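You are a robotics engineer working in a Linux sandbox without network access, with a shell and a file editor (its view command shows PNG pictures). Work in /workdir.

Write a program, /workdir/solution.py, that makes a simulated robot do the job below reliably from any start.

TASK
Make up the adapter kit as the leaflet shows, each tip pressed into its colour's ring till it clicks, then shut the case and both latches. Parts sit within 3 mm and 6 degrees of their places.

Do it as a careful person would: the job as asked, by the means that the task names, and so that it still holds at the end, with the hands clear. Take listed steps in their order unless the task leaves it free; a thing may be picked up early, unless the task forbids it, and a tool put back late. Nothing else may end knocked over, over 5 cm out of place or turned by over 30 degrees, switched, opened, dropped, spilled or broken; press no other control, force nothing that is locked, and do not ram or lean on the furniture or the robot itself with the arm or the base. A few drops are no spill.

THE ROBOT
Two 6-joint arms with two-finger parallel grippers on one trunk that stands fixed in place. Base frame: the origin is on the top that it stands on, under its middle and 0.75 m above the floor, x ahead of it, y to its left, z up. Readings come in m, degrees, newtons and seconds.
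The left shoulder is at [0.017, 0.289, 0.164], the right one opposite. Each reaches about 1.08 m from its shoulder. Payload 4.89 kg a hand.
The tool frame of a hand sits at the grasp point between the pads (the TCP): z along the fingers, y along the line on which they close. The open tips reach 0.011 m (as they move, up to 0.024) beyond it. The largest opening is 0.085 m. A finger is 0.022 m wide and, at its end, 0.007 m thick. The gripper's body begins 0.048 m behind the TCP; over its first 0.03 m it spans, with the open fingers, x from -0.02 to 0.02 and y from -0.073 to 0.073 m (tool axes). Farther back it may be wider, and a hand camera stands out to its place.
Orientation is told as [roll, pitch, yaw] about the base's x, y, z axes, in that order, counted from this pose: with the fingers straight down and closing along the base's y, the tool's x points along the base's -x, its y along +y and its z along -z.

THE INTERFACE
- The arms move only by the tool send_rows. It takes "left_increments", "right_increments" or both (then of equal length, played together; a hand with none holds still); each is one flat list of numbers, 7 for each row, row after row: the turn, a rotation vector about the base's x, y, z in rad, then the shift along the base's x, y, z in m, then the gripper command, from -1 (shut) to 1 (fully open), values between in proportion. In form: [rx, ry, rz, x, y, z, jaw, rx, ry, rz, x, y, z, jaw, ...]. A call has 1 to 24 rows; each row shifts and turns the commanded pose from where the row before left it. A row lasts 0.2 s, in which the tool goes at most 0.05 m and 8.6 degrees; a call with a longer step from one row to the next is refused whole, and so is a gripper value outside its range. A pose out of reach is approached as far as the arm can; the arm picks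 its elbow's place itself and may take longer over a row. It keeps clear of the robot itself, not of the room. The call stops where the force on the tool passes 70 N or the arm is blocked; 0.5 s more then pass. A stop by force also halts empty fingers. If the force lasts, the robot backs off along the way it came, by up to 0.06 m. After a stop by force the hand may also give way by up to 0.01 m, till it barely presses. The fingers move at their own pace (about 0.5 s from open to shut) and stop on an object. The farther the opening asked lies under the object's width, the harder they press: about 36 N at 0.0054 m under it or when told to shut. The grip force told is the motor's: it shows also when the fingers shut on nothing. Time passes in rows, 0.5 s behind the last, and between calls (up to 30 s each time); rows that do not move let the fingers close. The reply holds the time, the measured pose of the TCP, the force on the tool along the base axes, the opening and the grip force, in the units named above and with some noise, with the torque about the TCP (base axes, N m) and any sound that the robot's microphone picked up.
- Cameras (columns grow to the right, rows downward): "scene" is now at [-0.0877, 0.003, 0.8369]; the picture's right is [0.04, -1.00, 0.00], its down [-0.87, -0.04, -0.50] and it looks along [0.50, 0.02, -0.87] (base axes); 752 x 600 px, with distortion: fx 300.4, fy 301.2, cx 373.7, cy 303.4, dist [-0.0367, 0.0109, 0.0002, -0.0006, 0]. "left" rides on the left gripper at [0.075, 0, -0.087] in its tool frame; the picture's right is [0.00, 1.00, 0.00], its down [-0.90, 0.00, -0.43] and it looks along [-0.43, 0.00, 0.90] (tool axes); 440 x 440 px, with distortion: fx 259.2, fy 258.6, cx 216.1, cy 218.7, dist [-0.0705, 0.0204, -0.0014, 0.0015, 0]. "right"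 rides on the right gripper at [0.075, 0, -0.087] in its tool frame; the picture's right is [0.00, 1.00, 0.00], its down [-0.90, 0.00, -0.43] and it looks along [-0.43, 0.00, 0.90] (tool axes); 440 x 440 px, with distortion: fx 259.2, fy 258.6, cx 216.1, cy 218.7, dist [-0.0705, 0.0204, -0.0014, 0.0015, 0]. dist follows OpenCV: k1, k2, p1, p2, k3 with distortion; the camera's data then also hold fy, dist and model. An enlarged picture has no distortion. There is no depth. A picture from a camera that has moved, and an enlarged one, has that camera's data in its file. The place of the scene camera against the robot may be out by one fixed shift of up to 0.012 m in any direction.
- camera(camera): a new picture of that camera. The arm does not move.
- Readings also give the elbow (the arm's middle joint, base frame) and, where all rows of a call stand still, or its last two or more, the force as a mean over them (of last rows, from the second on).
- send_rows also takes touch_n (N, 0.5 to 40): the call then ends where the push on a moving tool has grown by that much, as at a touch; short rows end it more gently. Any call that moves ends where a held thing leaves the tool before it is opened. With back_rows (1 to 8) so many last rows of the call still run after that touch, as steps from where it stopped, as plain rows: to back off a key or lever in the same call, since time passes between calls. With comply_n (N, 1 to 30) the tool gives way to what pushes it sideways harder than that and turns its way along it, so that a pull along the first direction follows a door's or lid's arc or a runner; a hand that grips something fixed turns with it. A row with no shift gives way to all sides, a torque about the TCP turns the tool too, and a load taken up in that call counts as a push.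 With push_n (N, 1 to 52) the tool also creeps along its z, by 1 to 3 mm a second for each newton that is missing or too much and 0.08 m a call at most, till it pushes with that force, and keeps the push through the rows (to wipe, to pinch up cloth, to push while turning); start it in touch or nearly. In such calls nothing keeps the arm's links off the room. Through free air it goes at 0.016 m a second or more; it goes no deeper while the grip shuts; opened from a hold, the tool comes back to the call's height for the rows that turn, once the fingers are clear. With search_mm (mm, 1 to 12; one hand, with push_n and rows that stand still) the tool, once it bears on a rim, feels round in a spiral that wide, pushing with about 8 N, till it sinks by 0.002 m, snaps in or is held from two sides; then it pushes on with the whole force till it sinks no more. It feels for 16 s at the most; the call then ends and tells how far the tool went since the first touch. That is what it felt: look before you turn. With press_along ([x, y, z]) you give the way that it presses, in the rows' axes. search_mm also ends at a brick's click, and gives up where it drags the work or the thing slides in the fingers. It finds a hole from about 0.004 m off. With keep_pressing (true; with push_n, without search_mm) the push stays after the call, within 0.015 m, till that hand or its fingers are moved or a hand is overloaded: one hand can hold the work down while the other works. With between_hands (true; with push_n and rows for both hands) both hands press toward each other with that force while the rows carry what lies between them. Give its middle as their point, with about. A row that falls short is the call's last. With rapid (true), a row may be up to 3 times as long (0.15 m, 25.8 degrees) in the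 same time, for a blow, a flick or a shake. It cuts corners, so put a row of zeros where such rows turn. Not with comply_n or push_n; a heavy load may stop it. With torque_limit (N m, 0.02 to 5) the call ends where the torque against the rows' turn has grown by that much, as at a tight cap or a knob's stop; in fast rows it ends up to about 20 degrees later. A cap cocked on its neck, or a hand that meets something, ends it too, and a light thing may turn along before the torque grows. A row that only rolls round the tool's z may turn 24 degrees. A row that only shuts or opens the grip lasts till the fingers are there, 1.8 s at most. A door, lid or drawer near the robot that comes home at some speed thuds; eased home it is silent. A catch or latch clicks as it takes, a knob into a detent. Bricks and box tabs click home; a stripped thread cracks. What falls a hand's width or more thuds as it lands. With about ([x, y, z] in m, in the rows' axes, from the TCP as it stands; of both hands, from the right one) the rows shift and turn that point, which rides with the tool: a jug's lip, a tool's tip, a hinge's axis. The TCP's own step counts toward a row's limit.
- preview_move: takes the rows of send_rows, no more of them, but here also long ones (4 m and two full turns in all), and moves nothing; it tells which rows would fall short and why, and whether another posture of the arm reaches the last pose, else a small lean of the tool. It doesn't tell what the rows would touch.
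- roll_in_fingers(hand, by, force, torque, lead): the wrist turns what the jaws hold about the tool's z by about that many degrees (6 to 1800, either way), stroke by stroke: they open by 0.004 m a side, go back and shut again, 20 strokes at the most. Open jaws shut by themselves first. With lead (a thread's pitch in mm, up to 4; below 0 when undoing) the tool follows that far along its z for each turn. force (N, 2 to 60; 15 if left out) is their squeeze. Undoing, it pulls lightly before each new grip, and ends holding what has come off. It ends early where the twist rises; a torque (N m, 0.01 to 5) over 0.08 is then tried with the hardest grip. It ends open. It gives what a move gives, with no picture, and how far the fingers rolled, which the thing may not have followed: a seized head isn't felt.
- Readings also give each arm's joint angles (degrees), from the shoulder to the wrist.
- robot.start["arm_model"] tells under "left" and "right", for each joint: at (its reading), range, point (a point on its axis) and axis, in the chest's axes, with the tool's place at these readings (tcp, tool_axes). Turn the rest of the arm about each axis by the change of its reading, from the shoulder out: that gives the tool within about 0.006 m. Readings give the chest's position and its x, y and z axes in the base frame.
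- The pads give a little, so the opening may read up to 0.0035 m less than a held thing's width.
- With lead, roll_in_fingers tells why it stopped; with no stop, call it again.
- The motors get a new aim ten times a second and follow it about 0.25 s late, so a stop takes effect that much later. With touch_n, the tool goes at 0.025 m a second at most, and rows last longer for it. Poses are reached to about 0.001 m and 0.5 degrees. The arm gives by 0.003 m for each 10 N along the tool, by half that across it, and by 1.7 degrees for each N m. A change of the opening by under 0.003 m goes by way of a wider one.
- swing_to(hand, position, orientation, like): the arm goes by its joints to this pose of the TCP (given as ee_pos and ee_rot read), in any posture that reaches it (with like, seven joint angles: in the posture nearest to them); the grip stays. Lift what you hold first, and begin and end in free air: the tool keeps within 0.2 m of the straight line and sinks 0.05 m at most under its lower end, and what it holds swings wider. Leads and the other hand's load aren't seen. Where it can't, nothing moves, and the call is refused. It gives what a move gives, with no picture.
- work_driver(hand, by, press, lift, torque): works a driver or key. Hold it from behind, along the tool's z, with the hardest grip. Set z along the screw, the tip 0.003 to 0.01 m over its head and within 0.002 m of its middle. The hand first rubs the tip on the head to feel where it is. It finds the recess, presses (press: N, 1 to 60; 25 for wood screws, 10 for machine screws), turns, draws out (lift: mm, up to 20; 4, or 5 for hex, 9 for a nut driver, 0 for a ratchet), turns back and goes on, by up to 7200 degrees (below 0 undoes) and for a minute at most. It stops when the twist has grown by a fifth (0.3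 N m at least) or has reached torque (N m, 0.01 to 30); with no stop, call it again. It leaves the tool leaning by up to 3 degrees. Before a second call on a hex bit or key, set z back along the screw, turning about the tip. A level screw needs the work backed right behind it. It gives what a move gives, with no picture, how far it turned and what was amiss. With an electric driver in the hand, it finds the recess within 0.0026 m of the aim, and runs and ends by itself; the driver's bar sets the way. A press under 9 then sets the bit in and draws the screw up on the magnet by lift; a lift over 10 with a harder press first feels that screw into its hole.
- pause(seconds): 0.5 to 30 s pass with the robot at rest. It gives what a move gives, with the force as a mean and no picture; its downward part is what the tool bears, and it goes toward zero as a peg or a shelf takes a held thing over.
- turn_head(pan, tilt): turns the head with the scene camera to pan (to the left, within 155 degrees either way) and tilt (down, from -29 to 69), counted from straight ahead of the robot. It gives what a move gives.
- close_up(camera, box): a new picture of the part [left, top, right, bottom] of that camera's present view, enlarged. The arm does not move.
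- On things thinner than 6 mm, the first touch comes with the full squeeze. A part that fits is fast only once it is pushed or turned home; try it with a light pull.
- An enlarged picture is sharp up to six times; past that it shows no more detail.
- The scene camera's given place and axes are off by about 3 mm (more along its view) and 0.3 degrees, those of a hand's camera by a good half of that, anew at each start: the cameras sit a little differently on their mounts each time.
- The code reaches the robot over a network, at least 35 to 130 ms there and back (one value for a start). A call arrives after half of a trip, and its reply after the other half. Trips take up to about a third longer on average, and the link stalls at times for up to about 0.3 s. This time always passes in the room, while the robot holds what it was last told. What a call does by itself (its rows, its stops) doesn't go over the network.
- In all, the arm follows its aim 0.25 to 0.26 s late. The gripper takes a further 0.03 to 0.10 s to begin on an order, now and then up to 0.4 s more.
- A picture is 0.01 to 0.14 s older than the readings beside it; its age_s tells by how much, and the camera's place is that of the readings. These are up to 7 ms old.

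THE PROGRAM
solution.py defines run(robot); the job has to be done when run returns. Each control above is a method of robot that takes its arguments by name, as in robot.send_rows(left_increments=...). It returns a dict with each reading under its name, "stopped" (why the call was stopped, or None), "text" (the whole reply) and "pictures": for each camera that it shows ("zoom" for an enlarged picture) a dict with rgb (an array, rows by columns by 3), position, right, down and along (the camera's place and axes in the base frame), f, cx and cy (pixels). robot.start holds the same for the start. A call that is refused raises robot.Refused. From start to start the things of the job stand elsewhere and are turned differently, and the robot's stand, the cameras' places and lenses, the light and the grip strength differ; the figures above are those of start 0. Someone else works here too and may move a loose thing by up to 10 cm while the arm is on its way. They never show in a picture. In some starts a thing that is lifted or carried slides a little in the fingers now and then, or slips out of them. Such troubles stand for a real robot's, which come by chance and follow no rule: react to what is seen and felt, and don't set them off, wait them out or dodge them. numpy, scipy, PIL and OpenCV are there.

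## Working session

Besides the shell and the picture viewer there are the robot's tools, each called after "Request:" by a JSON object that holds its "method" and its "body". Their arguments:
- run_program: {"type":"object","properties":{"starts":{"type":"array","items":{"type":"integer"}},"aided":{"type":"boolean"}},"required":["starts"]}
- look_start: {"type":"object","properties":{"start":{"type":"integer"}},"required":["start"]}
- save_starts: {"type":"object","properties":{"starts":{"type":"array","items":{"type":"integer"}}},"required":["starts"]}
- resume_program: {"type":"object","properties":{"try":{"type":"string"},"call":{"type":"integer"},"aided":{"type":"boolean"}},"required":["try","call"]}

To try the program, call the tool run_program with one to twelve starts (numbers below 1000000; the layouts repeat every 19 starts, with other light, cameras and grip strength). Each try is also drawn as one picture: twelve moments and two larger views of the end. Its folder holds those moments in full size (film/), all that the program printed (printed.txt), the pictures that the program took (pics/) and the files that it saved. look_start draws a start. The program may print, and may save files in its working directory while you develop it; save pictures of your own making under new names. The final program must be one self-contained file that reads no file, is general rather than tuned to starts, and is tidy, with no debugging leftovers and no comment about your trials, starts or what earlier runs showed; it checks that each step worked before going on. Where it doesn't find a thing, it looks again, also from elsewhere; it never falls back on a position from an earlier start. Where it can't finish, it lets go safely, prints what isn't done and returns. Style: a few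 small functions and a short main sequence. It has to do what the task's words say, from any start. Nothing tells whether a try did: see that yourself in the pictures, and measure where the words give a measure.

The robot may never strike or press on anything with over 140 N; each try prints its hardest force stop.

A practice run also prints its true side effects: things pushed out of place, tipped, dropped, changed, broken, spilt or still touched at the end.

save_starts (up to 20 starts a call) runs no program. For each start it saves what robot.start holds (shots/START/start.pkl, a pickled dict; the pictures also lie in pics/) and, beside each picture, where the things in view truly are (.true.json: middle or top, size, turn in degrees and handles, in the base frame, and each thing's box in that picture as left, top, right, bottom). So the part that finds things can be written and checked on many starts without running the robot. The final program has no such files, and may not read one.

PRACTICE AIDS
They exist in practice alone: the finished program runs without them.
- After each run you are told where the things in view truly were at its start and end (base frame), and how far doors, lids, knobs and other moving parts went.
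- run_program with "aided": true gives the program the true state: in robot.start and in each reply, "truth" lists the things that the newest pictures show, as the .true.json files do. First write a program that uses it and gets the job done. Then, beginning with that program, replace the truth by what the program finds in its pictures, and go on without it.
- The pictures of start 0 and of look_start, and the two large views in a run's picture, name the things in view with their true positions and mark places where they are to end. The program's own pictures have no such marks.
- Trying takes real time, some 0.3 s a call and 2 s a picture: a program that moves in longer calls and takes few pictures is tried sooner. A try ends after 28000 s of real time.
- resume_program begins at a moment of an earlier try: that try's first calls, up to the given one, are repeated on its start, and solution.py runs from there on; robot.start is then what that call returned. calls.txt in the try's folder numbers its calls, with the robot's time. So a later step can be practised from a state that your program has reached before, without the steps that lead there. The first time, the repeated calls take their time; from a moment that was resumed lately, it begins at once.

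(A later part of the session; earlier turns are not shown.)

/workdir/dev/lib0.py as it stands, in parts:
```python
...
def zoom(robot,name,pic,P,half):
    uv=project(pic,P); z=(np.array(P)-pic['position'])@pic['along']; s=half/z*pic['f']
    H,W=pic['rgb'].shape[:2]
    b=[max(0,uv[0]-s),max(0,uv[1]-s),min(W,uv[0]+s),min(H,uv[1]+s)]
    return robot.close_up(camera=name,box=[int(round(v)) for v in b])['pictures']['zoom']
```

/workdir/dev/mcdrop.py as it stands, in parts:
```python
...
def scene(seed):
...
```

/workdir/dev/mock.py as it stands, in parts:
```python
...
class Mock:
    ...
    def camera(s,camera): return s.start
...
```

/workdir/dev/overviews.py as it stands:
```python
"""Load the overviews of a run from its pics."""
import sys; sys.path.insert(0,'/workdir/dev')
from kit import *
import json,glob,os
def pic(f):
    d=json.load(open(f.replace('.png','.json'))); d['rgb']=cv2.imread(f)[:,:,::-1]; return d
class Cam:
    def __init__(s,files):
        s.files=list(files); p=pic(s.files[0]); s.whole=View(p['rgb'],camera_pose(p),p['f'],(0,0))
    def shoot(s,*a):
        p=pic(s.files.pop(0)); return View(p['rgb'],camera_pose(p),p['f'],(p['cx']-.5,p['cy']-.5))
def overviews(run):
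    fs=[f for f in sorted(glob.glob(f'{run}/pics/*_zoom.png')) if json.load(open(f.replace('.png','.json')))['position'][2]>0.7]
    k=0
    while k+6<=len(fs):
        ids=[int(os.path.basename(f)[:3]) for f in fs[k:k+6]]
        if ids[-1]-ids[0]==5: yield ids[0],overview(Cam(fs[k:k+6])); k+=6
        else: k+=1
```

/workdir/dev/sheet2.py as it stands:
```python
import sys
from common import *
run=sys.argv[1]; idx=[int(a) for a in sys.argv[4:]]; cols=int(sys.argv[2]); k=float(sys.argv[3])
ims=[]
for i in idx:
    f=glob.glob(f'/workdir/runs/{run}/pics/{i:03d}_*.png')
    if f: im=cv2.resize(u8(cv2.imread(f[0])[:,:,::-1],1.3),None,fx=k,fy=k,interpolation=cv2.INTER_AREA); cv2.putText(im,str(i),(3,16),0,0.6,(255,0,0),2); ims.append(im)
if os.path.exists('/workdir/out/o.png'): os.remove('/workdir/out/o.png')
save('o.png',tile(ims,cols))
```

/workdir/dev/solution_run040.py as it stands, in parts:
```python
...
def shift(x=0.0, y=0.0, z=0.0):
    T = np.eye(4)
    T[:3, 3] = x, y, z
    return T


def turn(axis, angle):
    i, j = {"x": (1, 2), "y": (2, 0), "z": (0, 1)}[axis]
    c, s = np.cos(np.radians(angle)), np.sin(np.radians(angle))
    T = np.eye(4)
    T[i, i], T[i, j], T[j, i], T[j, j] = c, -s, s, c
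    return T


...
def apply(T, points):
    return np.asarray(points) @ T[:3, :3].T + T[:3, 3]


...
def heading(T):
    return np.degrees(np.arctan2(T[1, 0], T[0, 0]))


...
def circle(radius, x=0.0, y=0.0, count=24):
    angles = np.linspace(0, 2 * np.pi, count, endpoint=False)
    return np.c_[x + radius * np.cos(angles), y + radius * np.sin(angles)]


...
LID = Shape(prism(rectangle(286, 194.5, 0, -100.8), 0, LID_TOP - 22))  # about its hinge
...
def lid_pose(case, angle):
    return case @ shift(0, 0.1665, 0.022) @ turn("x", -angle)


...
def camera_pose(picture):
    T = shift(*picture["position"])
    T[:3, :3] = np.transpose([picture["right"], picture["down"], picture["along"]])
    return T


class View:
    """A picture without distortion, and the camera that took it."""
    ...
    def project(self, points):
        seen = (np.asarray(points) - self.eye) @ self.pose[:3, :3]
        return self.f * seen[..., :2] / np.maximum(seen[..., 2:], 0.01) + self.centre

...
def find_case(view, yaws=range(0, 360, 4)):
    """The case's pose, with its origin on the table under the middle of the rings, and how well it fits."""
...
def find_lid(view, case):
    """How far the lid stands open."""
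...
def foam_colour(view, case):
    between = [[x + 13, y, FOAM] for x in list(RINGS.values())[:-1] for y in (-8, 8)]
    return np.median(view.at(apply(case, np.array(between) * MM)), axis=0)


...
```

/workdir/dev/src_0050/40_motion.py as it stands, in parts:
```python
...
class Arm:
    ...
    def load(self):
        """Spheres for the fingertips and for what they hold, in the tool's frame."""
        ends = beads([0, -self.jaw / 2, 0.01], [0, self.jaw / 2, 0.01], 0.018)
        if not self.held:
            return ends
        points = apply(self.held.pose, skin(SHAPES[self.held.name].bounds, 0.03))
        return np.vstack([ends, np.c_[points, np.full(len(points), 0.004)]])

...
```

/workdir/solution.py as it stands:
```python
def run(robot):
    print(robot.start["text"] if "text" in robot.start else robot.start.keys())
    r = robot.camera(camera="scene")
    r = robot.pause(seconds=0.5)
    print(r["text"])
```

Request:
{"method": "resume_program", "body": {"try": "040_start214", "call": 315}}

```text
start 214: the program ran to its end; ended at 634 s after 2 calls; force stops 0; side effects: none; picture: runs/041_start214/film.png
truly, at the start (base frame, m): kit case middle [0.354, 0.07, 0.011], turned -87.0 degrees; white power brick middle [0.35, 0.314, 0.019], turned 63.0 degrees; tied white lead middle [0.206, 0.434, 0.012], turned -85.0 degrees; black car plug middle [0.271, 0.347, 0.016], turned -92.0 degrees; slant pin mains head middle [0.311, -0.175, 0.035], turned -27.0 degrees; round pin mains head middle [0.197, -0.315, 0.032], turned -123.0 degrees; flat pin mains head middle [0.368, -0.338, 0.034], turned 52.0 degrees; white barrel tip middle [0.254, -0.123, 0.006], turned -73.0 degrees; yellow barrel tip middle [0.454, -0.179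, 0.017], turned -166.0 degrees; orange barrel tip middle [0.215, -0.189, 0.017], turned -173.0 degrees; red barrel tip middle [0.202, -0.148, 0.017], turned -151.0 degrees; pink barrel tip middle [0.449, -0.337, 0.017], turned -7.0 degrees; purple barrel tip middle [0.345, -0.418, 0.017], turned 28.0 degrees; blue barrel tip middle [0.225, -0.116, 0.017], turned -157.0 degrees; teal barrel tip middle [0.297, -0.412, 0.017], turned 45.0 degrees; green barrel tip middle [0.446, -0.47, 0.017], turned -42.0 degrees
truly, at the end (base frame, m): kit case middle [0.333, 0.061, 0.011], turned -81.0 degrees; white power brick middle [0.376, 0.137, 0.023], turned -81.0 degrees; tied white lead middle [0.399, 0.001, 0.02], turned 99.0 degrees; black car plug middle [0.34, -0.039, 0.02], turned -81.0 degrees; slant pin mains head middle [0.33, 0.02, 0.027], turned -81.0 degrees; round pin mains head middle [0.305, 0.169, 0.033], turned 99.0 degrees; flat pin mains head middle [0.321, 0.07, 0.026], turned 98.0 degrees; three pin mains head middle [0.313, 0.119, 0.029], turned -81.0 degrees; white barrel tip middle [0.254, -0.123, 0.006], turned -73.0 degrees; yellow barrel tip middle [0.454, -0.179, 0.017], turned -166.0 degrees; orange barrel tip middle [0.261, 0.115, 0.026], turned -80.0 degrees; red barrel tip middle [0.266, 0.09, 0.026], turned 118.0 degrees; pink barrel tip middle [0.27, 0.064, 0.026], turned -32.0 degrees; purple barrel tip middle [0.345, -0.418, 0.017], turned 28.0 degrees; blue barrel tip middle [0.225, -0.116, 0.017], turned -157.0 degrees; teal barrel tip middle [0.297, -0.412, 0.017], turned 45.0 degrees
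time: 632.6
left_ee_pos: [0.1772, 0.2362, 0.6087]
left_ee_rot: [-0.3, -0.2, -20.0]
left_wrist_force: [-0.6, 0.1, 0.3]
left_torque: [-0.01, -0.01, -0.02]
left_opening: 0.0195
left_grasp_force: 0.1
left_joint angles: [19.1, -25.1, 0.0, 64.8, 39.9, 89.7, -0.9]
left_elbow: [-0.1128, 0.4711, 0.5487]
right_ee_pos: [0.46, -0.1764, 0.0983]
right_ee_rot: [0.1, 0.3, 15.7]
right_wrist_force: [-0.3, 0.3, -0.1]
right_torque: [0.01, -0.03, 0.03]
right_opening: 0.0257
right_grasp_force: 0.0
right_joint angles: [14.7, 6.0, 0.0, 122.8, 128.5, 89.9, -1.0]
right_elbow: [0.1025, -0.401, 0.5855]
right joints allow a turn about the tool's z of: [170.0, -170.0]
chest position: [-0.0002, 0.0001, 0.164]
chest axes: [[1.0, 0.0, 0.0], [0.0, 1.0, 0.0], [0.0, 0.0, 1.0]]
head pan, tilt: [7.1, 64.5]
time: 633.8
left_ee_pos: [0.1772, 0.2362, 0.6087]
left_ee_rot: [-0.3, -0.2, -20.0]
left_wrist_force: [0.9, 0.6, 0.8]
left_mean force: [0.26, -0.16, 0.0]
left_torque: [-0.01, 0.0, -0.01]
left_opening: 0.0195
left_grasp_force: 0.0
left_joint angles: [19.1, -25.1, 0.0, 64.8, 39.9, 89.7, -0.9]
left_elbow: [-0.1128, 0.4711, 0.5487]
right_ee_pos: [0.4599, -0.1766, 0.0978]
right_ee_rot: [0.0, 0.3, 15.7]
right_wrist_force: [0.0, 0.4, -0.4]
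right_mean force: [-0.1, -0.04, 0.14]
right_torque: [-0.02, 0.0, 0.0]
right_opening: 0.0257
right_grasp_force: 0.1
right_joint angles: [14.7, 6.0, 0.0, 122.9, 128.6, 90.0, -1.0]
right_elbow: [0.103, -0.4017, 0.5865]
chest position: [-0.0002, 0.0001, 0.164]
chest axes: [[1.0, 0.0, 0.0], [0.0, 1.0, 0.0], [0.0, 0.0, 1.0]]
head pan, tilt: [7.1, 64.5]
```

Request:
{"method": "resume_program", "body": {"try": "040_start214", "call": 320}}

```text
start 214: the program ran to its end; ended at 640 s after 2 calls; force stops 0; side effects: kit tip yellow is still touched; picture: runs/042_start214/film.png
truly, at the start (base frame, m): kit case middle [0.354, 0.07, 0.011], turned -87.0 degrees; white power brick middle [0.35, 0.314, 0.019], turned 63.0 degrees; tied white lead middle [0.206, 0.434, 0.012], turned -85.0 degrees; black car plug middle [0.271, 0.347, 0.016], turned -92.0 degrees; slant pin mains head middle [0.311, -0.175, 0.035], turned -27.0 degrees; round pin mains head middle [0.197, -0.315, 0.032], turned -123.0 degrees; flat pin mains head middle [0.368, -0.338, 0.034], turned 52.0 degrees; white barrel tip middle [0.254, -0.123, 0.006], turned -73.0 degrees; yellow barrel tip middle [0.454, -0.179, 0.017], turned -166.0 degrees; orange barrel tip middle [0.215, -0.189, 0.017], turned -173.0 degrees; red barrel tip middle [0.202, -0.148, 0.017], turned -151.0 degrees; pink barrel tip middle [0.449, -0.337, 0.017], turned -7.0 degrees; purple barrel tip middle [0.345, -0.418, 0.017], turned 28.0 degrees; blue barrel tip middle [0.225, -0.116, 0.017], turned -157.0 degrees; teal barrel tip middle [0.297, -0.412, 0.017], turned 45.0 degrees; green barrel tip middle [0.446, -0.47, 0.017], turned -42.0 degrees
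truly, at the end (base frame, m): kit case middle [0.333, 0.061, 0.011], turned -81.0 degrees; white power brick middle [0.376, 0.137, 0.023], turned -81.0 degrees; tied white lead middle [0.399, 0.001, 0.02], turned 99.0 degrees; black car plug middle [0.34, -0.039, 0.02], turned -81.0 degrees; slant pin mains head middle [0.33, 0.02, 0.027], turned -81.0 degrees; round pin mains head middle [0.305, 0.169, 0.033], turned 99.0 degrees; flat pin mains head middle [0.321, 0.07, 0.026], turned 98.0 degrees; three pin mains head middle [0.313, 0.119, 0.029], turned -81.0 degrees; white barrel tip middle [0.254, -0.123, 0.006], turned -73.0 degrees; yellow barrel tip middle [0.454, -0.178, 0.078], turned -166.0 degrees; orange barrel tip middle [0.261, 0.115, 0.026], turned -80.0 degrees; red barrel tip middle [0.266, 0.09, 0.026], turned 118.0 degrees; pink barrel tip middle [0.27, 0.064, 0.026], turned -32.0 degrees; purple barrel tip middle [0.345, -0.418, 0.017], turned 28.0 degrees; blue barrel tip middle [0.225, -0.116, 0.017], turned -157.0 degrees; teal barrel tip middle [0.297, -0.412, 0.017], turned 45.0 degrees
time: 638.7
left_ee_pos: [0.1772, 0.2362, 0.6087]
left_ee_rot: [-0.3, -0.2, -20.0]
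left_wrist_force: [-0.6, 0.1, 0.3]
left_torque: [-0.01, -0.01, -0.02]
left_opening: 0.0195
left_grasp_force: 0.1
left_joint angles: [19.1, -25.1, 0.0, 64.8, 39.9, 89.7, -0.9]
left_elbow: [-0.1128, 0.4711, 0.5487]
right_ee_pos: [0.4578, -0.177, 0.0967]
right_ee_rot: [0.0, -0.1, 15.7]
right_wrist_force: [-0.4, 0.6, -0.3]
right_torque: [-0.02, -0.04, 0.03]
right_opening: 0.0125
right_grasp_force: 44.9
right_joint angles: [14.7, 5.8, 0.0, 123.5, 129.4, 90.0, -0.9]
right_elbow: [0.1005, -0.401, 0.5855]
right joints allow a turn about the tool's z of: [170.0, -170.0]
chest position: [-0.0002, 0.0001, 0.164]
chest axes: [[1.0, 0.0, 0.0], [0.0, 1.0, 0.0], [0.0, 0.0, 1.0]]
head pan, tilt: [7.1, 64.5]
time: 639.8
left_ee_pos: [0.1772, 0.2362, 0.6087]
left_ee_rot: [-0.3, -0.2, -20.0]
left_wrist_force: [0.9, 0.6, 0.8]
left_mean force: [0.26, -0.16, 0.0]
left_torque: [-0.01, 0.0, -0.01]
left_opening: 0.0195
left_grasp_force: 0.0
left_joint angles: [19.1, -25.1, 0.0, 64.8, 39.9, 89.7, -0.9]
left_elbow: [-0.1128, 0.4711, 0.5487]
right_ee_pos: [0.458, -0.1769, 0.0966]
right_ee_rot: [0.0, -0.2, 15.7]
right_wrist_force: [0.0, 0.4, -0.5]
right_mean force: [-0.1, -0.04, 0.08]
right_torque: [-0.02, 0.0, 0.0]
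right_opening: 0.0125
right_grasp_force: 45.1
right_joint angles: [14.7, 5.8, 0.0, 123.5, 129.5, 90.0, -0.9]
right_elbow: [0.101, -0.4017, 0.5865]
chest position: [-0.0002, 0.0001, 0.164]
chest axes: [[1.0, 0.0, 0.0], [0.0, 1.0, 0.0], [0.0, 0.0, 1.0]]
head pan, tilt: [7.1, 64.5]
```

Request:
{"method": "resume_program", "body": {"try": "040_start214", "call": 321}}

```text
start 214: the program ran to its end; ended at 643 s after 2 calls; force stops 0; side effects: tape roll was pushed out of place; kit lid is still touched; kit head eu is still touched; kit tip yellow is still touched; kit tip orange is still touched; picture: runs/043_start214/film.png
truly, at the start (base frame, m): kit case middle [0.354, 0.07, 0.011], turned -87.0 degrees; white power brick middle [0.35, 0.314, 0.019], turned 63.0 degrees; tied white lead middle [0.206, 0.434, 0.012], turned -85.0 degrees; black car plug middle [0.271, 0.347, 0.016], turned -92.0 degrees; slant pin mains head middle [0.311, -0.175, 0.035], turned -27.0 degrees; round pin mains head middle [0.197, -0.315, 0.032], turned -123.0 degrees; flat pin mains head middle [0.368, -0.338, 0.034], turned 52.0 degrees; white barrel tip middle [0.254, -0.123, 0.006], turned -73.0 degrees; yellow barrel tip middle [0.454, -0.179, 0.017], turned -166.0 degrees; orange barrel tip middle [0.215, -0.189, 0.017], turned -173.0 degrees; red barrel tip middle [0.202, -0.148, 0.017], turned -151.0 degrees; pink barrel tip middle [0.449, -0.337, 0.017], turned -7.0 degrees; purple barrel tip middle [0.345, -0.418, 0.017], turned 28.0 degrees; blue barrel tip middle [0.225, -0.116, 0.017], turned -157.0 degrees; teal barrel tip middle [0.297, -0.412, 0.017], turned 45.0 degrees; green barrel tip middle [0.446, -0.47, 0.017], turned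 -42.0 degrees
truly, at the end (base frame, m): kit case middle [0.203, 0.292, 0.034], turned -72.0 degrees; white power brick middle [0.234, 0.375, 0.034], turned -72.0 degrees; tied white lead middle [0.277, 0.246, 0.054], turned 108.0 degrees; black car plug middle [0.224, 0.198, 0.059], turned -72.0 degrees; slant pin mains head middle [0.205, 0.256, 0.056], turned -72.0 degrees; round pin mains head middle [0.162, 0.394, 0.04], turned 108.0 degrees; flat pin mains head middle [0.19, 0.303, 0.047], turned 108.0 degrees; three pin mains head middle [0.174, 0.35, 0.041], turned -72.0 degrees; white barrel tip middle [0.254, -0.123, 0.006], turned -73.0 degrees; yellow barrel tip middle [0.26, 0.141, 0.091], turned -83.0 degrees; orange barrel tip middle [0.125, 0.336, 0.038], turned -70.0 degrees; red barrel tip middle [0.132, 0.312, 0.041], turned 126.0 degrees; pink barrel tip middle [0.14, 0.288, 0.046], turned -24.0 degrees; purple barrel tip middle [0.345, -0.418, 0.017], turned 28.0 degrees; blue barrel tip middle [0.225, -0.116, 0.017], turned -157.0 degrees; teal barrel tip middle [0.297, -0.412, 0.017], turned 45.0 degrees
time: 641.5
left_ee_pos: [0.1771, 0.2359, 0.6089]
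left_ee_rot: [-0.2, -0.2, -20.0]
left_wrist_force: [-0.7, 0.1, 0.4]
left_torque: [-0.01, -0.02, -0.02]
left_opening: 0.0195
left_grasp_force: 0.1
left_joint angles: [19.1, -25.1, 0.0, 64.8, 39.9, 89.7, -0.8]
left_elbow: [-0.1128, 0.4721, 0.5487]
right_ee_pos: [0.261, 0.1434, 0.1095]
right_ee_rot: [1.6, -5.4, 98.5]
right_wrist_force: [17.0, -27.1, 11.6]
right_torque: [2.95, 1.51, -0.28]
right_opening: 0.0125
right_grasp_force: 44.9
right_joint angles: [55.4, 19.4, 0.0, 104.6, 126.9, 85.2, -43.0]
right_elbow: [0.1355, -0.299, 0.5635]
right joints allow a turn about the tool's z of: [210.0, -130.0]
the left upper arm leant on something, up to 12 N
chest position: [-0.0002, 0.0001, 0.164]
chest axes: [[1.0, 0.0, 0.0001], [0.0, 1.0, 0.0004], [-0.0001, -0.0004, 1.0]]
head pan, tilt: [7.1, 64.5]
time: 642.6
left_ee_pos: [0.1771, 0.2359, 0.6089]
left_ee_rot: [-0.3, -0.2, -20.0]
left_wrist_force: [0.9, 0.6, 0.8]
left_mean force: [0.26, -0.16, 0.0]
left_torque: [-0.01, 0.0, -0.01]
left_opening: 0.0195
left_grasp_force: 0.0
left_joint angles: [19.1, -25.1, 0.0, 64.8, 39.9, 89.7, -0.8]
left_elbow: [-0.1128, 0.4721, 0.5487]
right_ee_pos: [0.2606, 0.1434, 0.1096]
right_ee_rot: [1.6, -5.4, 98.5]
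right_wrist_force: [16.2, -27.5, 11.2]
right_mean force: [16.41, -27.81, 11.59]
right_torque: [2.93, 1.57, -0.27]
right_opening: 0.0125
right_grasp_force: 45.1
right_joint angles: [55.4, 19.4, 0.0, 104.6, 126.8, 85.1, -43.0]
right_elbow: [0.1355, -0.299, 0.5635]
the left upper arm leant on something, up to 7 N
chest position: [-0.0002, 0.0001, 0.164]
chest axes: [[1.0, 0.0, 0.0001], [0.0, 1.0, 0.0004], [-0.0001, -0.0004, 1.0]]
head pan, tilt: [7.1, 64.5]
```

```bash
cd /workdir/dev; cp solution_run040.py ../solution.py; ls ../runs/042_start214/pics ../runs/042_start214/film; python3 - <<'E'
import cv2,glob,numpy as np
ims=[]
for r in ('042','043'):
    f=sorted(glob.glob(f'/workdir/runs/{r}_start214/pics/*scene.png'))[-1]
    im=cv2.imread(f)[120:420,200:600]; ims.append(cv2.resize(np.clip(im*1.5,0,255).astype('uint8'),None,fx=2,fy=2,interpolation=cv2.INTER_CUBIC))
cv2.imwrite('/workdir/out/o.png',np.hstack(ims))
E
```

```text
../runs/042_start214/film:
00_629s.png
01_629s.png
02_629s.png
03_639s.png
04_639s.png
05_639s.png
06_639s.png
07_639s.png
08_639s.png
09_640s.png
10_640s.png
11_640s.png

../runs/042_start214/pics:
364_scene.json
364_scene.png
```

View /workdir/out/o.png

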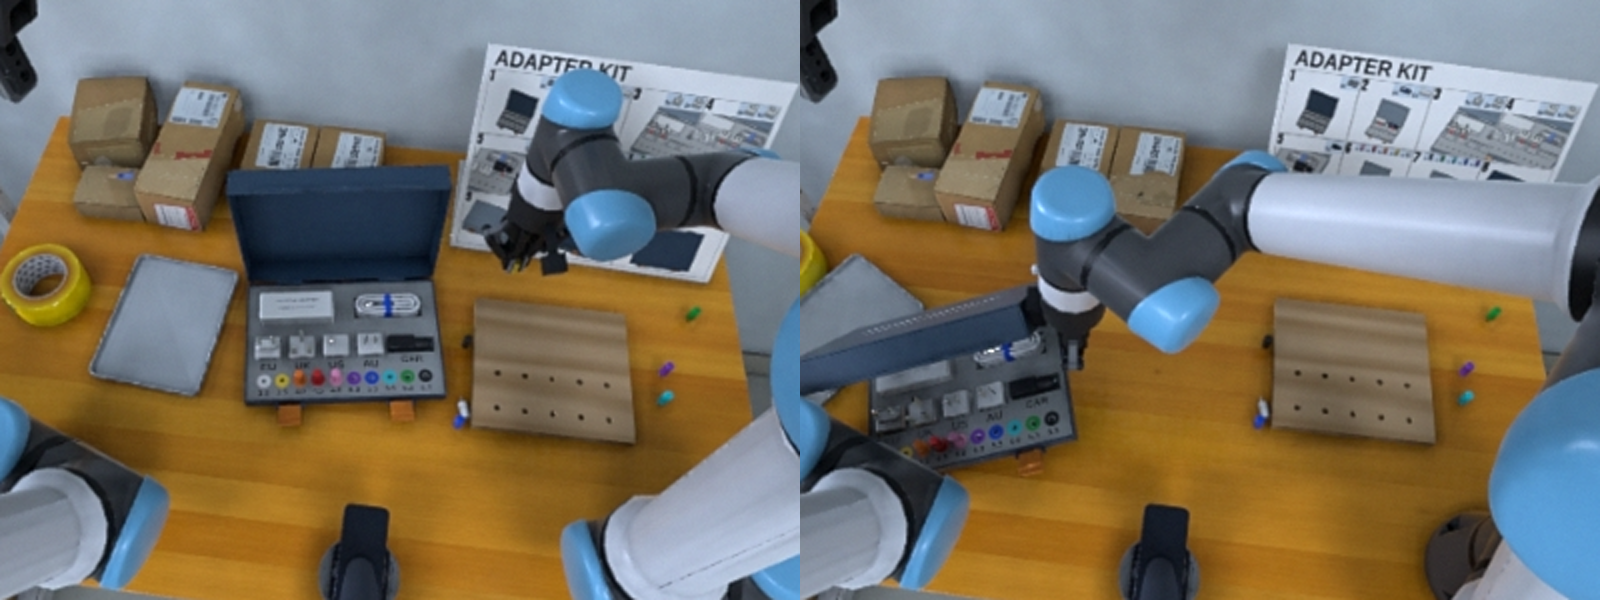

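```bash
cd /workdir/dev; ./build.sh; cmp ../solution.py solution_run040.py && echo same; export OMP_NUM_THREADS=1; cat src/36_survey.py; cat > inv214.py <<'E'
from overviews import *
case=shift(0.2718,0.0513,0)@turn('z',-81)
for k,v in overviews('/workdir/runs/040_start214'):
    c,s=find_case(v); v.white=foam_colour(v,c)
    print(k,c[:3,3].round(4),round(heading(c),1),round(s,2),'lid',find_lid(v,c))
E
python3 inv214.py
```

```text
same


# ---------------------------------------------------------------- surveying the table

def overview(camera):
    """The table as the scene camera sees it, laid together from enlarged pictures and seen from above."""
    eye, pitch, image = camera.whole.eye, 0.7 * MM, np.zeros((828, 1657, 3), np.float32)
    view = View(image, shift(*eye) @ turn("z", 90) @ DOWN, eye[2] / pitch, ([0.58, 0.66] - eye[1::-1]) / pitch)
    tiles = [camera.shoot(camera.whole.pose, prism(rectangle(0.3, 0.39, x, y), 0, 0))
             for x in (0.21, 0.5) for y in (-0.385, 0, 0.385)]
    square = prism(rectangle(0.2, 0.2, 0.3), 0, 0)[::2]
    for border, tile in itertools.product((6, 0), tiles):
        warp = cv2.getPerspectiveTransform(np.float32(tile.project(square) + border), np.float32(view.project(square)))
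        padded = np.pad(tile.rgb, [(border, border), (border, border), (0, 0)], "edge")
        cv2.warpPerspective(padded, warp, image.shape[1::-1], view.rgb, borderMode=cv2.BORDER_TRANSPARENT)
    return view


def novelty(view, old):
    """How much each pixel differs from all that lay near it in an older picture, from 0 to 1."""
    new, near = view.smoothed(2), np.ones((7, 7), np.uint8)
    return ramp(np.maximum(new - cv2.dilate(old, near), cv2.erode(old, near) - new).max(2), 0.05, 0.15)


def case_boxes(case, lid):
    """The case's lower half with its latches, and the five sides of its lid."""
    hinge = lid_pose(case, lid)
    return ([box((-143, 143), (-31, 163), (0, FOAM), case), box((-145, 145), (159, 172), (0, 27), case),
             box((-145, 145), (-33, -28), (0, 22), case)]
            + [box((s * 140, s * 145), (-33, 163), (0, 22), case) for s in (-1, 1)]
            + [box((x - 17, x + 17), (-69, -31), (0, 20), case) for x in (-80, 80)],
            [box((-146, 146), (-199, 0), (38, 43), hinge)]
            + [box((-146, 146), y, (0, 43), hinge) for y in ((-8, 0), (-203, -194))]
            + [box((s * 140, s * 146), (-199, 0), (0, 43), hinge) for s in (-1, 1)])


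def find_stands(view, case, angle):
    """The poses of the board and of the tray."""
    lower, lid = case_boxes(case, angle)
    poses = []
    for shape, paint in ((BOARD, "board"), (TRAY, "grey")):
        like = likeness(view, paint) * ramp(view.bright, 0.3, 0.5)
        like[silhouette(view, corners(lid))] = 0.3
        like[silhouette(view, corners(lower))] = 0
        length, width, _ = np.ptp(shape.points, axis=0) / MM
        top = shape.points[:, 2].max()
        _, pose = match(view, like, patch(length, width, 5 * MM, 5, 20), top, 5 * MM, range(0, 180, 4))
        starts = [shift(x, y, -top) @ pose @ turn("z", spin) for spin in range(0, 360, 90)
                  for x, y in itertools.product((-0.012, 0, 0.012), repeat=2)]
        fits = [refine(shape, start, [view], FLAT, (8, 5, 3, 2, 1.3, 1), lid) for start in starts]
        poses.append(max(fits, key=lambda f: f[1])[0])
    return poses


def stand_boxes(board, tray):
    rim = [((-111, 111), (s * 81, s * 86)) for s in (-1, 1)] + [((s * 106, s * 111), (-86, 86)) for s in (-1, 1)]
    return ([box((-115.5, 115.5), (-105.5, 105.5), (0, 16), board), box((-108, 108), (-83, 83), (0, 4), tray)]
            + [box(x, y, (0, 12.5), tray) for x, y in rim])


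def blank(view):
    """Paint the parked arms, and the floor beyond the table's right end, as bare table. Returns that end's y."""
    spheres = np.vstack([TRUNK[:4]] + [arm_spheres(side, PARKED)[1] for side in SIDES])
    arms = silhouette(view, [ball(s[:3], s[3] + 0.012) for s in spheres if s[2] < 0.6])
    arms[int(view.project([0.108, 0, 0])[1]):] = True
    floor = np.logical_and.accumulate((likeness(view, "wood") < 0.5).mean(0)[::-1] > 0.85)[::-1]
    view.rgb[arms | floor] = view.white * PAINT["wood"]
    view.forget()
    return view.at_height(np.array([np.sum(~floor), 0]), 0)[1]


def find_clutter(view, boxes):
    """A coarse view that holds the distances from any clutter, and from such as is big enough to be tall."""
    def patches(mask, radius):
        disc = np.hypot(*np.mgrid[-radius:radius + 1, -radius:radius + 1]) < radius + 0.5
        core = ndimage.binary_opening(np.pad(mask, 20, "edge"), disc)[20:-20, 20:-20]
        return ndimage.binary_dilation(core, iterations=radius // 2, mask=mask)

    strange = cv2.blur(unlikeness(view, ["wood", "shade"]).clip(0, 0.11), (9, 9)) > 0.062
    strange = (strange & ~silhouette(view, corners(boxes), 5 * MM))[::6, ::6]
    strange = patches(strange, 8) | patches(strange & (unlikeness(view, ["white"])[::6, ::6] > 0.15), 3)
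    strange[0, 0], size = True, 6 * view.pixel_size(np.zeros(3))
    _, labels, stats, _ = cv2.connectedComponentsWithStats(np.uint8(strange))
    big = strange & ((stats[:, 1] == 0) | (stats[:, 2:4].max(1) * size > 0.16))[labels]
    signed = [ndimage.distance_transform_edt(~mask) - ndimage.distance_transform_edt(mask) for mask in (strange, big)]
    return View(np.dstack(signed) * size, view.pose, view.f / 6, view.centre / 6)


def spot(view, name, free):
    """The score and rough pose of the likeliest place of a part, among the pixels that are free."""
    like = likeness(view, {"lead": "blue", "brick": "grey"}.get(name, paint_of(name))) * free
    if name in TIPS:
        return match(view, like, patch(18, 10, MM, 4, 6), 19 * MM, MM, range(0, 180, 30))
    if name in HEADS:
        return match(view, like, patch(38, 34, 2 * MM, 8, 6), 19 * MM, 2 * MM, range(0, 90, 30))
    if name == "car plug":
        return match(view, like, patch(60, 24, 2 * MM, 5, 6), 16 * MM, 2 * MM, range(0, 180, 10))
    if name == "lead":  # by its blue tie
        score, pose = match(view, like, patch(9, 32, MM, 2, 5), 23 * MM, MM, range(0, 180, 15))
        return score, shift(z=-8 * MM) @ pose
    size = view.pixel_size(view.at_height(view.middle, 0))  # the brick, by its plain top with edges all round
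    edges = ramp(ndimage.gaussian_gradient_magnitude(np.log(view.bright + 0.1), MM / size) * MM / size, 0.008, 0.03)
    top, rim = patch(98, 34, 2 * MM, 3, 4).clip(0), patch(98, 34, 2 * MM, 3, 4).clip(None, 0) / -2
    image = np.dstack([like * ramp(view.bright, 0.4, 0.8), edges * free])
    score, pose = match(view, image, np.dstack([top, rim - top]), 30 * MM, 2 * MM, range(0, 180, 5))
    return score - 0.9, shift(z=-13 * MM) @ pose
7 [0.2918 0.0739 0.    ] -87.1 0.77 lid 102.15181050467923
273 [0.2908 0.0734 0.    ] -87.1 0.75 lid 101.83998831832429
369 [0.1414 0.278  0.    ] -73.2 0.62 lid 56.89807066152541
380 [ 0.5816 -0.3672 -0.    ] 71.7 0.07 lid 108
```

```bash
cd /workdir/dev; python3 sheet2.py 040_start214 5 0.6 249 252 254 259 261 267 280 282 284 286 290 296 298 300 307 309 313 319 324 326; python3 - <<'E'
import json,glob
for f in sorted(glob.glob('/workdir/runs/040_start214/pics/*.json')):
    d=json.load(open(f)); n=int(f.split('/')[-1][:3])
    if 238<=n<=272: print(n, [round(x,3) for x in d['position']], [round(x,2) for x in d['along']])
E
sed -n 225,300p ../runs/040_start214/calls.txt | tr '\n' ';'; ls /workdir/shots | head -30; grep -h -i -o '"[a-z ]*lid[^}]*}' /workdir/shots/5/pics/*scene*.true.json | head
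```

```text
238 [0.337, 0.102, 0.19] [0.04, -0.43, -0.9]
241 [0.276, 0.425, 0.187] [-0.01, -0.43, -0.9]
247 [0.345, 0.051, 0.193] [0.02, -0.43, -0.9]
249 [0.294, 0.063, 0.249] [0.05, -0.08, -1.0]
252 [0.182, 0.131, 0.209] [0.56, -0.33, -0.76]
254 [0.346, 0.051, 0.191] [0.02, -0.43, -0.9]
259 [0.345, 0.049, 0.192] [0.02, -0.43, -0.9]
261 [0.378, -0.335, 0.184] [0.43, -0.01, -0.9]
267 [0.222, 0.075, 0.192] [0.43, 0.03, -0.9]
225 473.1 s send_rows;226 473.1 s close_up;227 474.0 s send_rows;228 476.8 s send_rows;229 477.8 s send_rows;230 478.9 s send_rows;231 482.3 s send_rows;232 482.4 s close_up;233 483.3 s send_rows;234 484.9 s send_rows;235 486.3 s send_rows;236 490.1 s send_rows;237 490.1 s close_up;238 490.2 s close_up;239 490.3 s close_up;240 490.4 s close_up;241 490.4 s close_up;242 490.5 s close_up;243 497.5 s send_rows;244 497.6 s close_up;245 501.7 s send_rows;246 501.7 s close_up;247 505.0 s send_rows;248 505.1 s close_up;249 507.6 s send_rows;250 507.6 s close_up;251 520.5 s send_rows;252 521.3 s send_rows;253 521.4 s close_up;254 522.2 s send_rows;255 525.0 s send_rows;256 526.0 s send_rows;257 527.4 s send_rows;258 528.2 s send_rows;259 528.3 s close_up;260 529.4 s send_rows;261 529.4 s close_up;262 531.9 s send_rows;263 532.0 s close_up;264 534.3 s send_rows;265 535.0 s send_rows;266 537.0 s send_rows;267 538.0 s send_rows;268 539.4 s send_rows;269 540.2 s send_rows;270 540.3 s close_up;271 542.8 s send_rows;272 542.8 s close_up;273 548.6 s send_rows;274 552.4 s send_rows;275 552.5 s close_up;276 553.5 s send_rows;277 556.2 s send_rows;278 557.2 s send_rows;279 558.6 s send_rows;280 560.0 s send_rows;281 560.0 s close_up;282 560.9 s send_rows;283 564.7 s send_rows;284 566.1 s send_rows;285 567.5 s send_rows;286 567.5 s close_up;287 570.9 s send_rows;288 571.0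 s close_up;289 571.8 s send_rows;290 574.6 s send_rows;291 575.8 s send_rows;292 577.1 s send_rows;293 580.3 s send_rows;294 580.4 s close_up;295 581.3 s send_rows;296 585.4 s send_rows;297 586.8 s send_rows;298 587.9 s send_rows;299 588.0 s close_up;300 598.5 s send_rows;0
1
10
104
11
12
13
14
15
16
17
18
2
28
3
4
47
5
6
7
8
9
"kit case lid", "centre": [0.52, 0.078, 0.109], "handles": [[0.54, 0.079, 0.204]], "moves": "turns", "axis": [-0.05, 1.0, 0.0], "pivot": [0.458, 0.075, 0.022], "now": 108.0, "shut_open": [0.0, 108.0], "box": [281, 182, 420, 266]}
```

View /workdir/out/o.png

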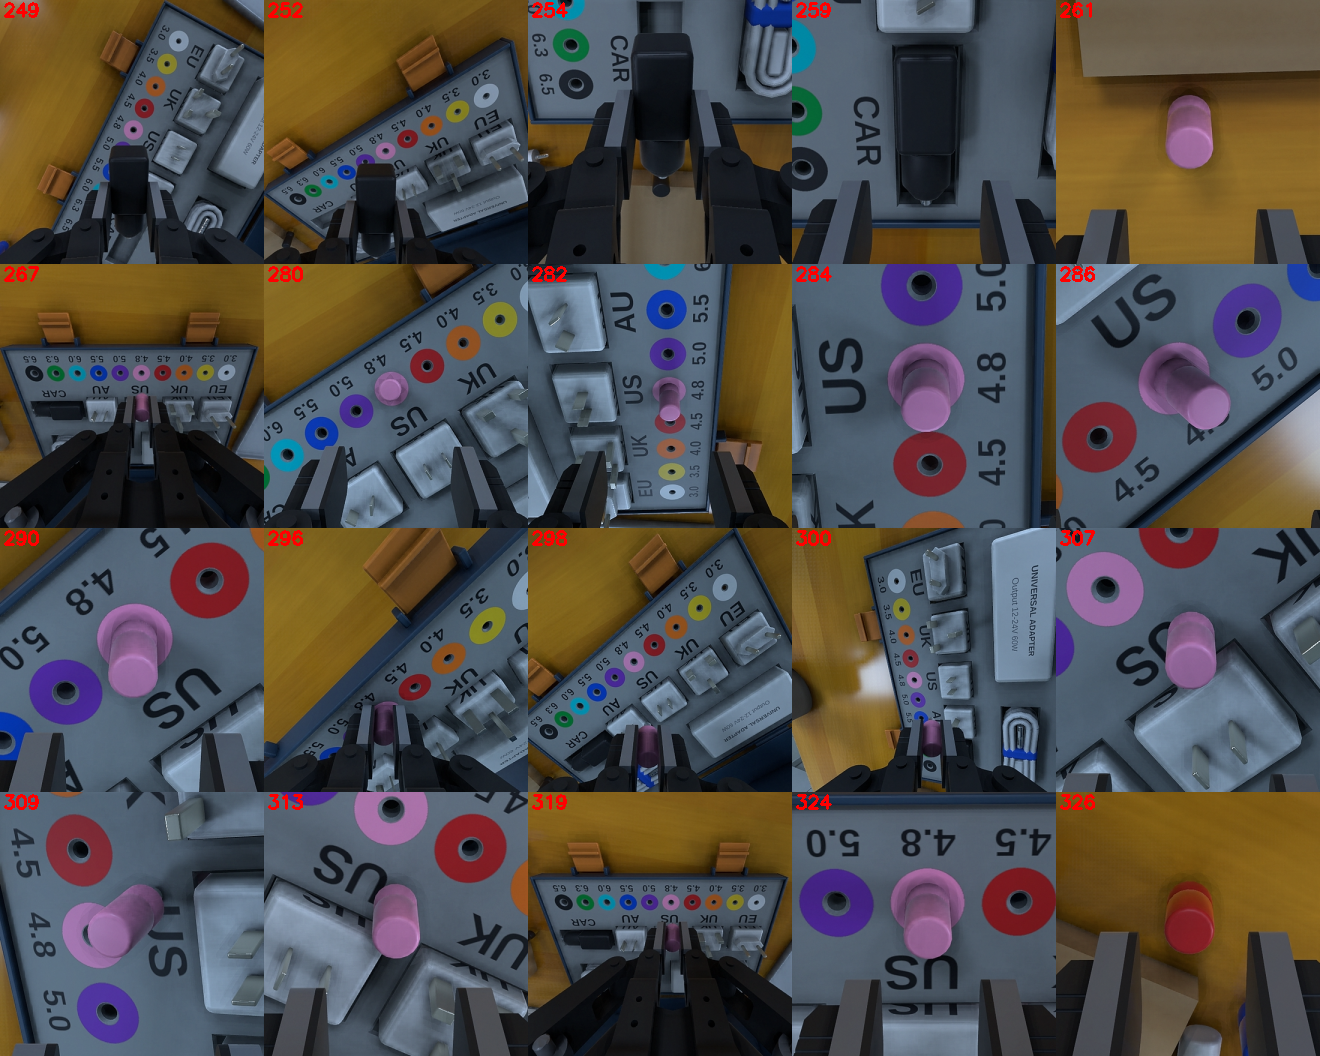

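```bash
cd /workdir; cat > solution.py <<'E'
def run(robot):
    r = robot.camera(camera="scene")
    for t in r.get("truth", []):
        if "lid" in str(t) or "case" in str(t):
            print(str(t)[:600])
    robot.close_up(camera="scene", box=[280, 160, 480, 360])
E
```

```text
(no output)
```

Request:
{"method": "resume_program", "body": {"try": "040_start214", "call": 320, "aided": true}}

```text
start 214: the program ran to its end; ended at 639 s after 2 calls; force stops 0; side effects: kit tip yellow is still touched; picture: runs/044_start214/film.png
truly, at the start (base frame, m): kit case middle [0.354, 0.07, 0.011], turned -87.0 degrees; white power brick middle [0.35, 0.314, 0.019], turned 63.0 degrees; tied white lead middle [0.206, 0.434, 0.012], turned -85.0 degrees; black car plug middle [0.271, 0.347, 0.016], turned -92.0 degrees; slant pin mains head middle [0.311, -0.175, 0.035], turned -27.0 degrees; round pin mains head middle [0.197, -0.315, 0.032], turned -123.0 degrees; flat pin mains head middle [0.368, -0.338, 0.034], turned 52.0 degrees; white barrel tip middle [0.254, -0.123, 0.006], turned -73.0 degrees; yellow barrel tip middle [0.454, -0.179, 0.017], turned -166.0 degrees; orange barrel tip middle [0.215, -0.189, 0.017], turned -173.0 degrees; red barrel tip middle [0.202, -0.148, 0.017], turned -151.0 degrees; pink barrel tip middle [0.449, -0.337, 0.017], turned -7.0 degrees; purple barrel tip middle [0.345, -0.418, 0.017], turned 28.0 degrees; blue barrel tip middle [0.225, -0.116, 0.017], turned -157.0 degrees; teal barrel tip middle [0.297, -0.412, 0.017], turned 45.0 degrees; green barrel tip middle [0.446, -0.47, 0.017], turned -42.0 degrees
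truly, at the end (base frame, m): kit case middle [0.333, 0.061, 0.011], turned -81.0 degrees; white power brick middle [0.376, 0.137, 0.023], turned -81.0 degrees; tied white lead middle [0.399, 0.001, 0.02], turned 99.0 degrees; black car plug middle [0.34, -0.039, 0.02], turned -81.0 degrees; slant pin mains head middle [0.33, 0.02, 0.027], turned -81.0 degrees; round pin mains head middle [0.305, 0.169, 0.033], turned 99.0 degrees; flat pin mains head middle [0.321, 0.07, 0.026], turned 98.0 degrees; three pin mains head middle [0.313, 0.119, 0.029], turned -81.0 degrees; white barrel tip middle [0.254, -0.123, 0.006], turned -73.0 degrees; yellow barrel tip middle [0.454, -0.178, 0.078], turned -166.0 degrees; orange barrel tip middle [0.261, 0.115, 0.026], turned -80.0 degrees; red barrel tip middle [0.266, 0.09, 0.026], turned 118.0 degrees; pink barrel tip middle [0.27, 0.064, 0.026], turned -32.0 degrees; purple barrel tip middle [0.345, -0.418, 0.017], turned 28.0 degrees; blue barrel tip middle [0.225, -0.116, 0.017], turned -157.0 degrees; teal barrel tip middle [0.297, -0.412, 0.017], turned 45.0 degrees
{'name': 'kit case', 'centre': [0.333, 0.061, 0.011], 'size': [0.29, 0.205, 0.022], 'yaw': -81.0, 'tilt': 0, 'foot_top_z': [0.0, 0.022]}
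```

```bash
cd /workdir/dev; cp solution_run040.py ../solution.py; export OMP_NUM_THREADS=1; grep -n "def find_lid" -A22 src/*.py; ls ../runs/044_start214/pics; cat > inv214b.py <<'E'
from overviews import *
case=shift(0.2718,0.0513,0)@turn('z',-81)
p=pic(glob.glob('/workdir/runs/044_start214/pics/*zoom.png')[0])
v=View(p['rgb'],camera_pose(p),p['f'],(p['cx']-.5,p['cy']-.5))
c,s=find_case(v); print(c[:3,3],heading(c),s)
v.white=foam_colour(v,c)
print('lid',find_lid(v,c))
im=cv2.resize(np.clip(p['rgb'][:,:,::-1]*1.5,0,255).astype('uint8'),None,fx=1.5,fy=1.5)
for a,col in ((108,(0,0,255)),(find_lid(v,c),(0,255,0))):
    q=v.project(apply(lid_pose(c,a),LID.points))*1.5
    for x in q: cv2.circle(im,tuple(int(t) for t in x),3,col,-1)
cv2.imwrite('/workdir/out/o.png',im)
E
python3 inv214b.py
```

```text
src/34_find.py:95:def find_lid(view, case):
src/34_find.py-96-    """How far the lid stands open."""
src/34_find.py-97-    blue = likeness(view, "case") - 0.3
src/34_find.py-98-    rough = max(range(0, WIDE_OPEN + 1, 4),
src/34_find.py-99-                key=lambda angle: blue[silhouette(view, [apply(lid_pose(case, angle), LID.points)])].sum())
src/34_find.py-100-    (more,), _ = fit(LID, [view], lambda v: [lid_pose(case, rough + v[0])], (6,), (14, 9, 6, 4))
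src/34_find.py-101-    return min(rough + more, WIDE_OPEN)
src/34_find.py-102-
src/34_find.py-103-
src/34_find.py-104-def find_mounting(views, near):
src/34_find.py-105-    """The case's pose, the error in a hand camera's mounting, and the views that agree with the case's pose in each."""
src/34_find.py-106-    finds = [(view, *find_case(view, heading(near) + np.arange(-4, 5, 2))) for view in views]
src/34_find.py-107-    views, cases, _ = zip(*[find for find in finds if find[2] > 0.2] or finds)
src/34_find.py-108-    spread, marks = np.array(FLAT + (0.003,) * 6), RING_ROW.points[::48]
src/34_find.py-109-
src/34_find.py-110-    def poses(v):
src/34_find.py-111-        return [view.pose @ inverse(view.pose @ twist(v[6:])) @ changed(cases[0], v[:6]) for view in views]
src/34_find.py-112-
src/34_find.py-113-    def misses(u):
src/34_find.py-114-        return np.r_[u, np.ravel([view.project(apply(pose, marks)) - view.project(apply(case, marks))
src/34_find.py-115-                                  for view, pose, case in zip(views, poses(u * spread), cases)])]
src/34_find.py-116-
src/34_find.py-117-    start = least_squares(misses, np.zeros(12), loss="soft_l1").x * spread
365_scene.json
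365_scene.png
366_zoom.json
366_zoom.png
[2.71054593e-01 5.77824506e-02 1.92883950e-10] -80.74561154438466 0.7646617450350899
lid 91.69823892923856
```

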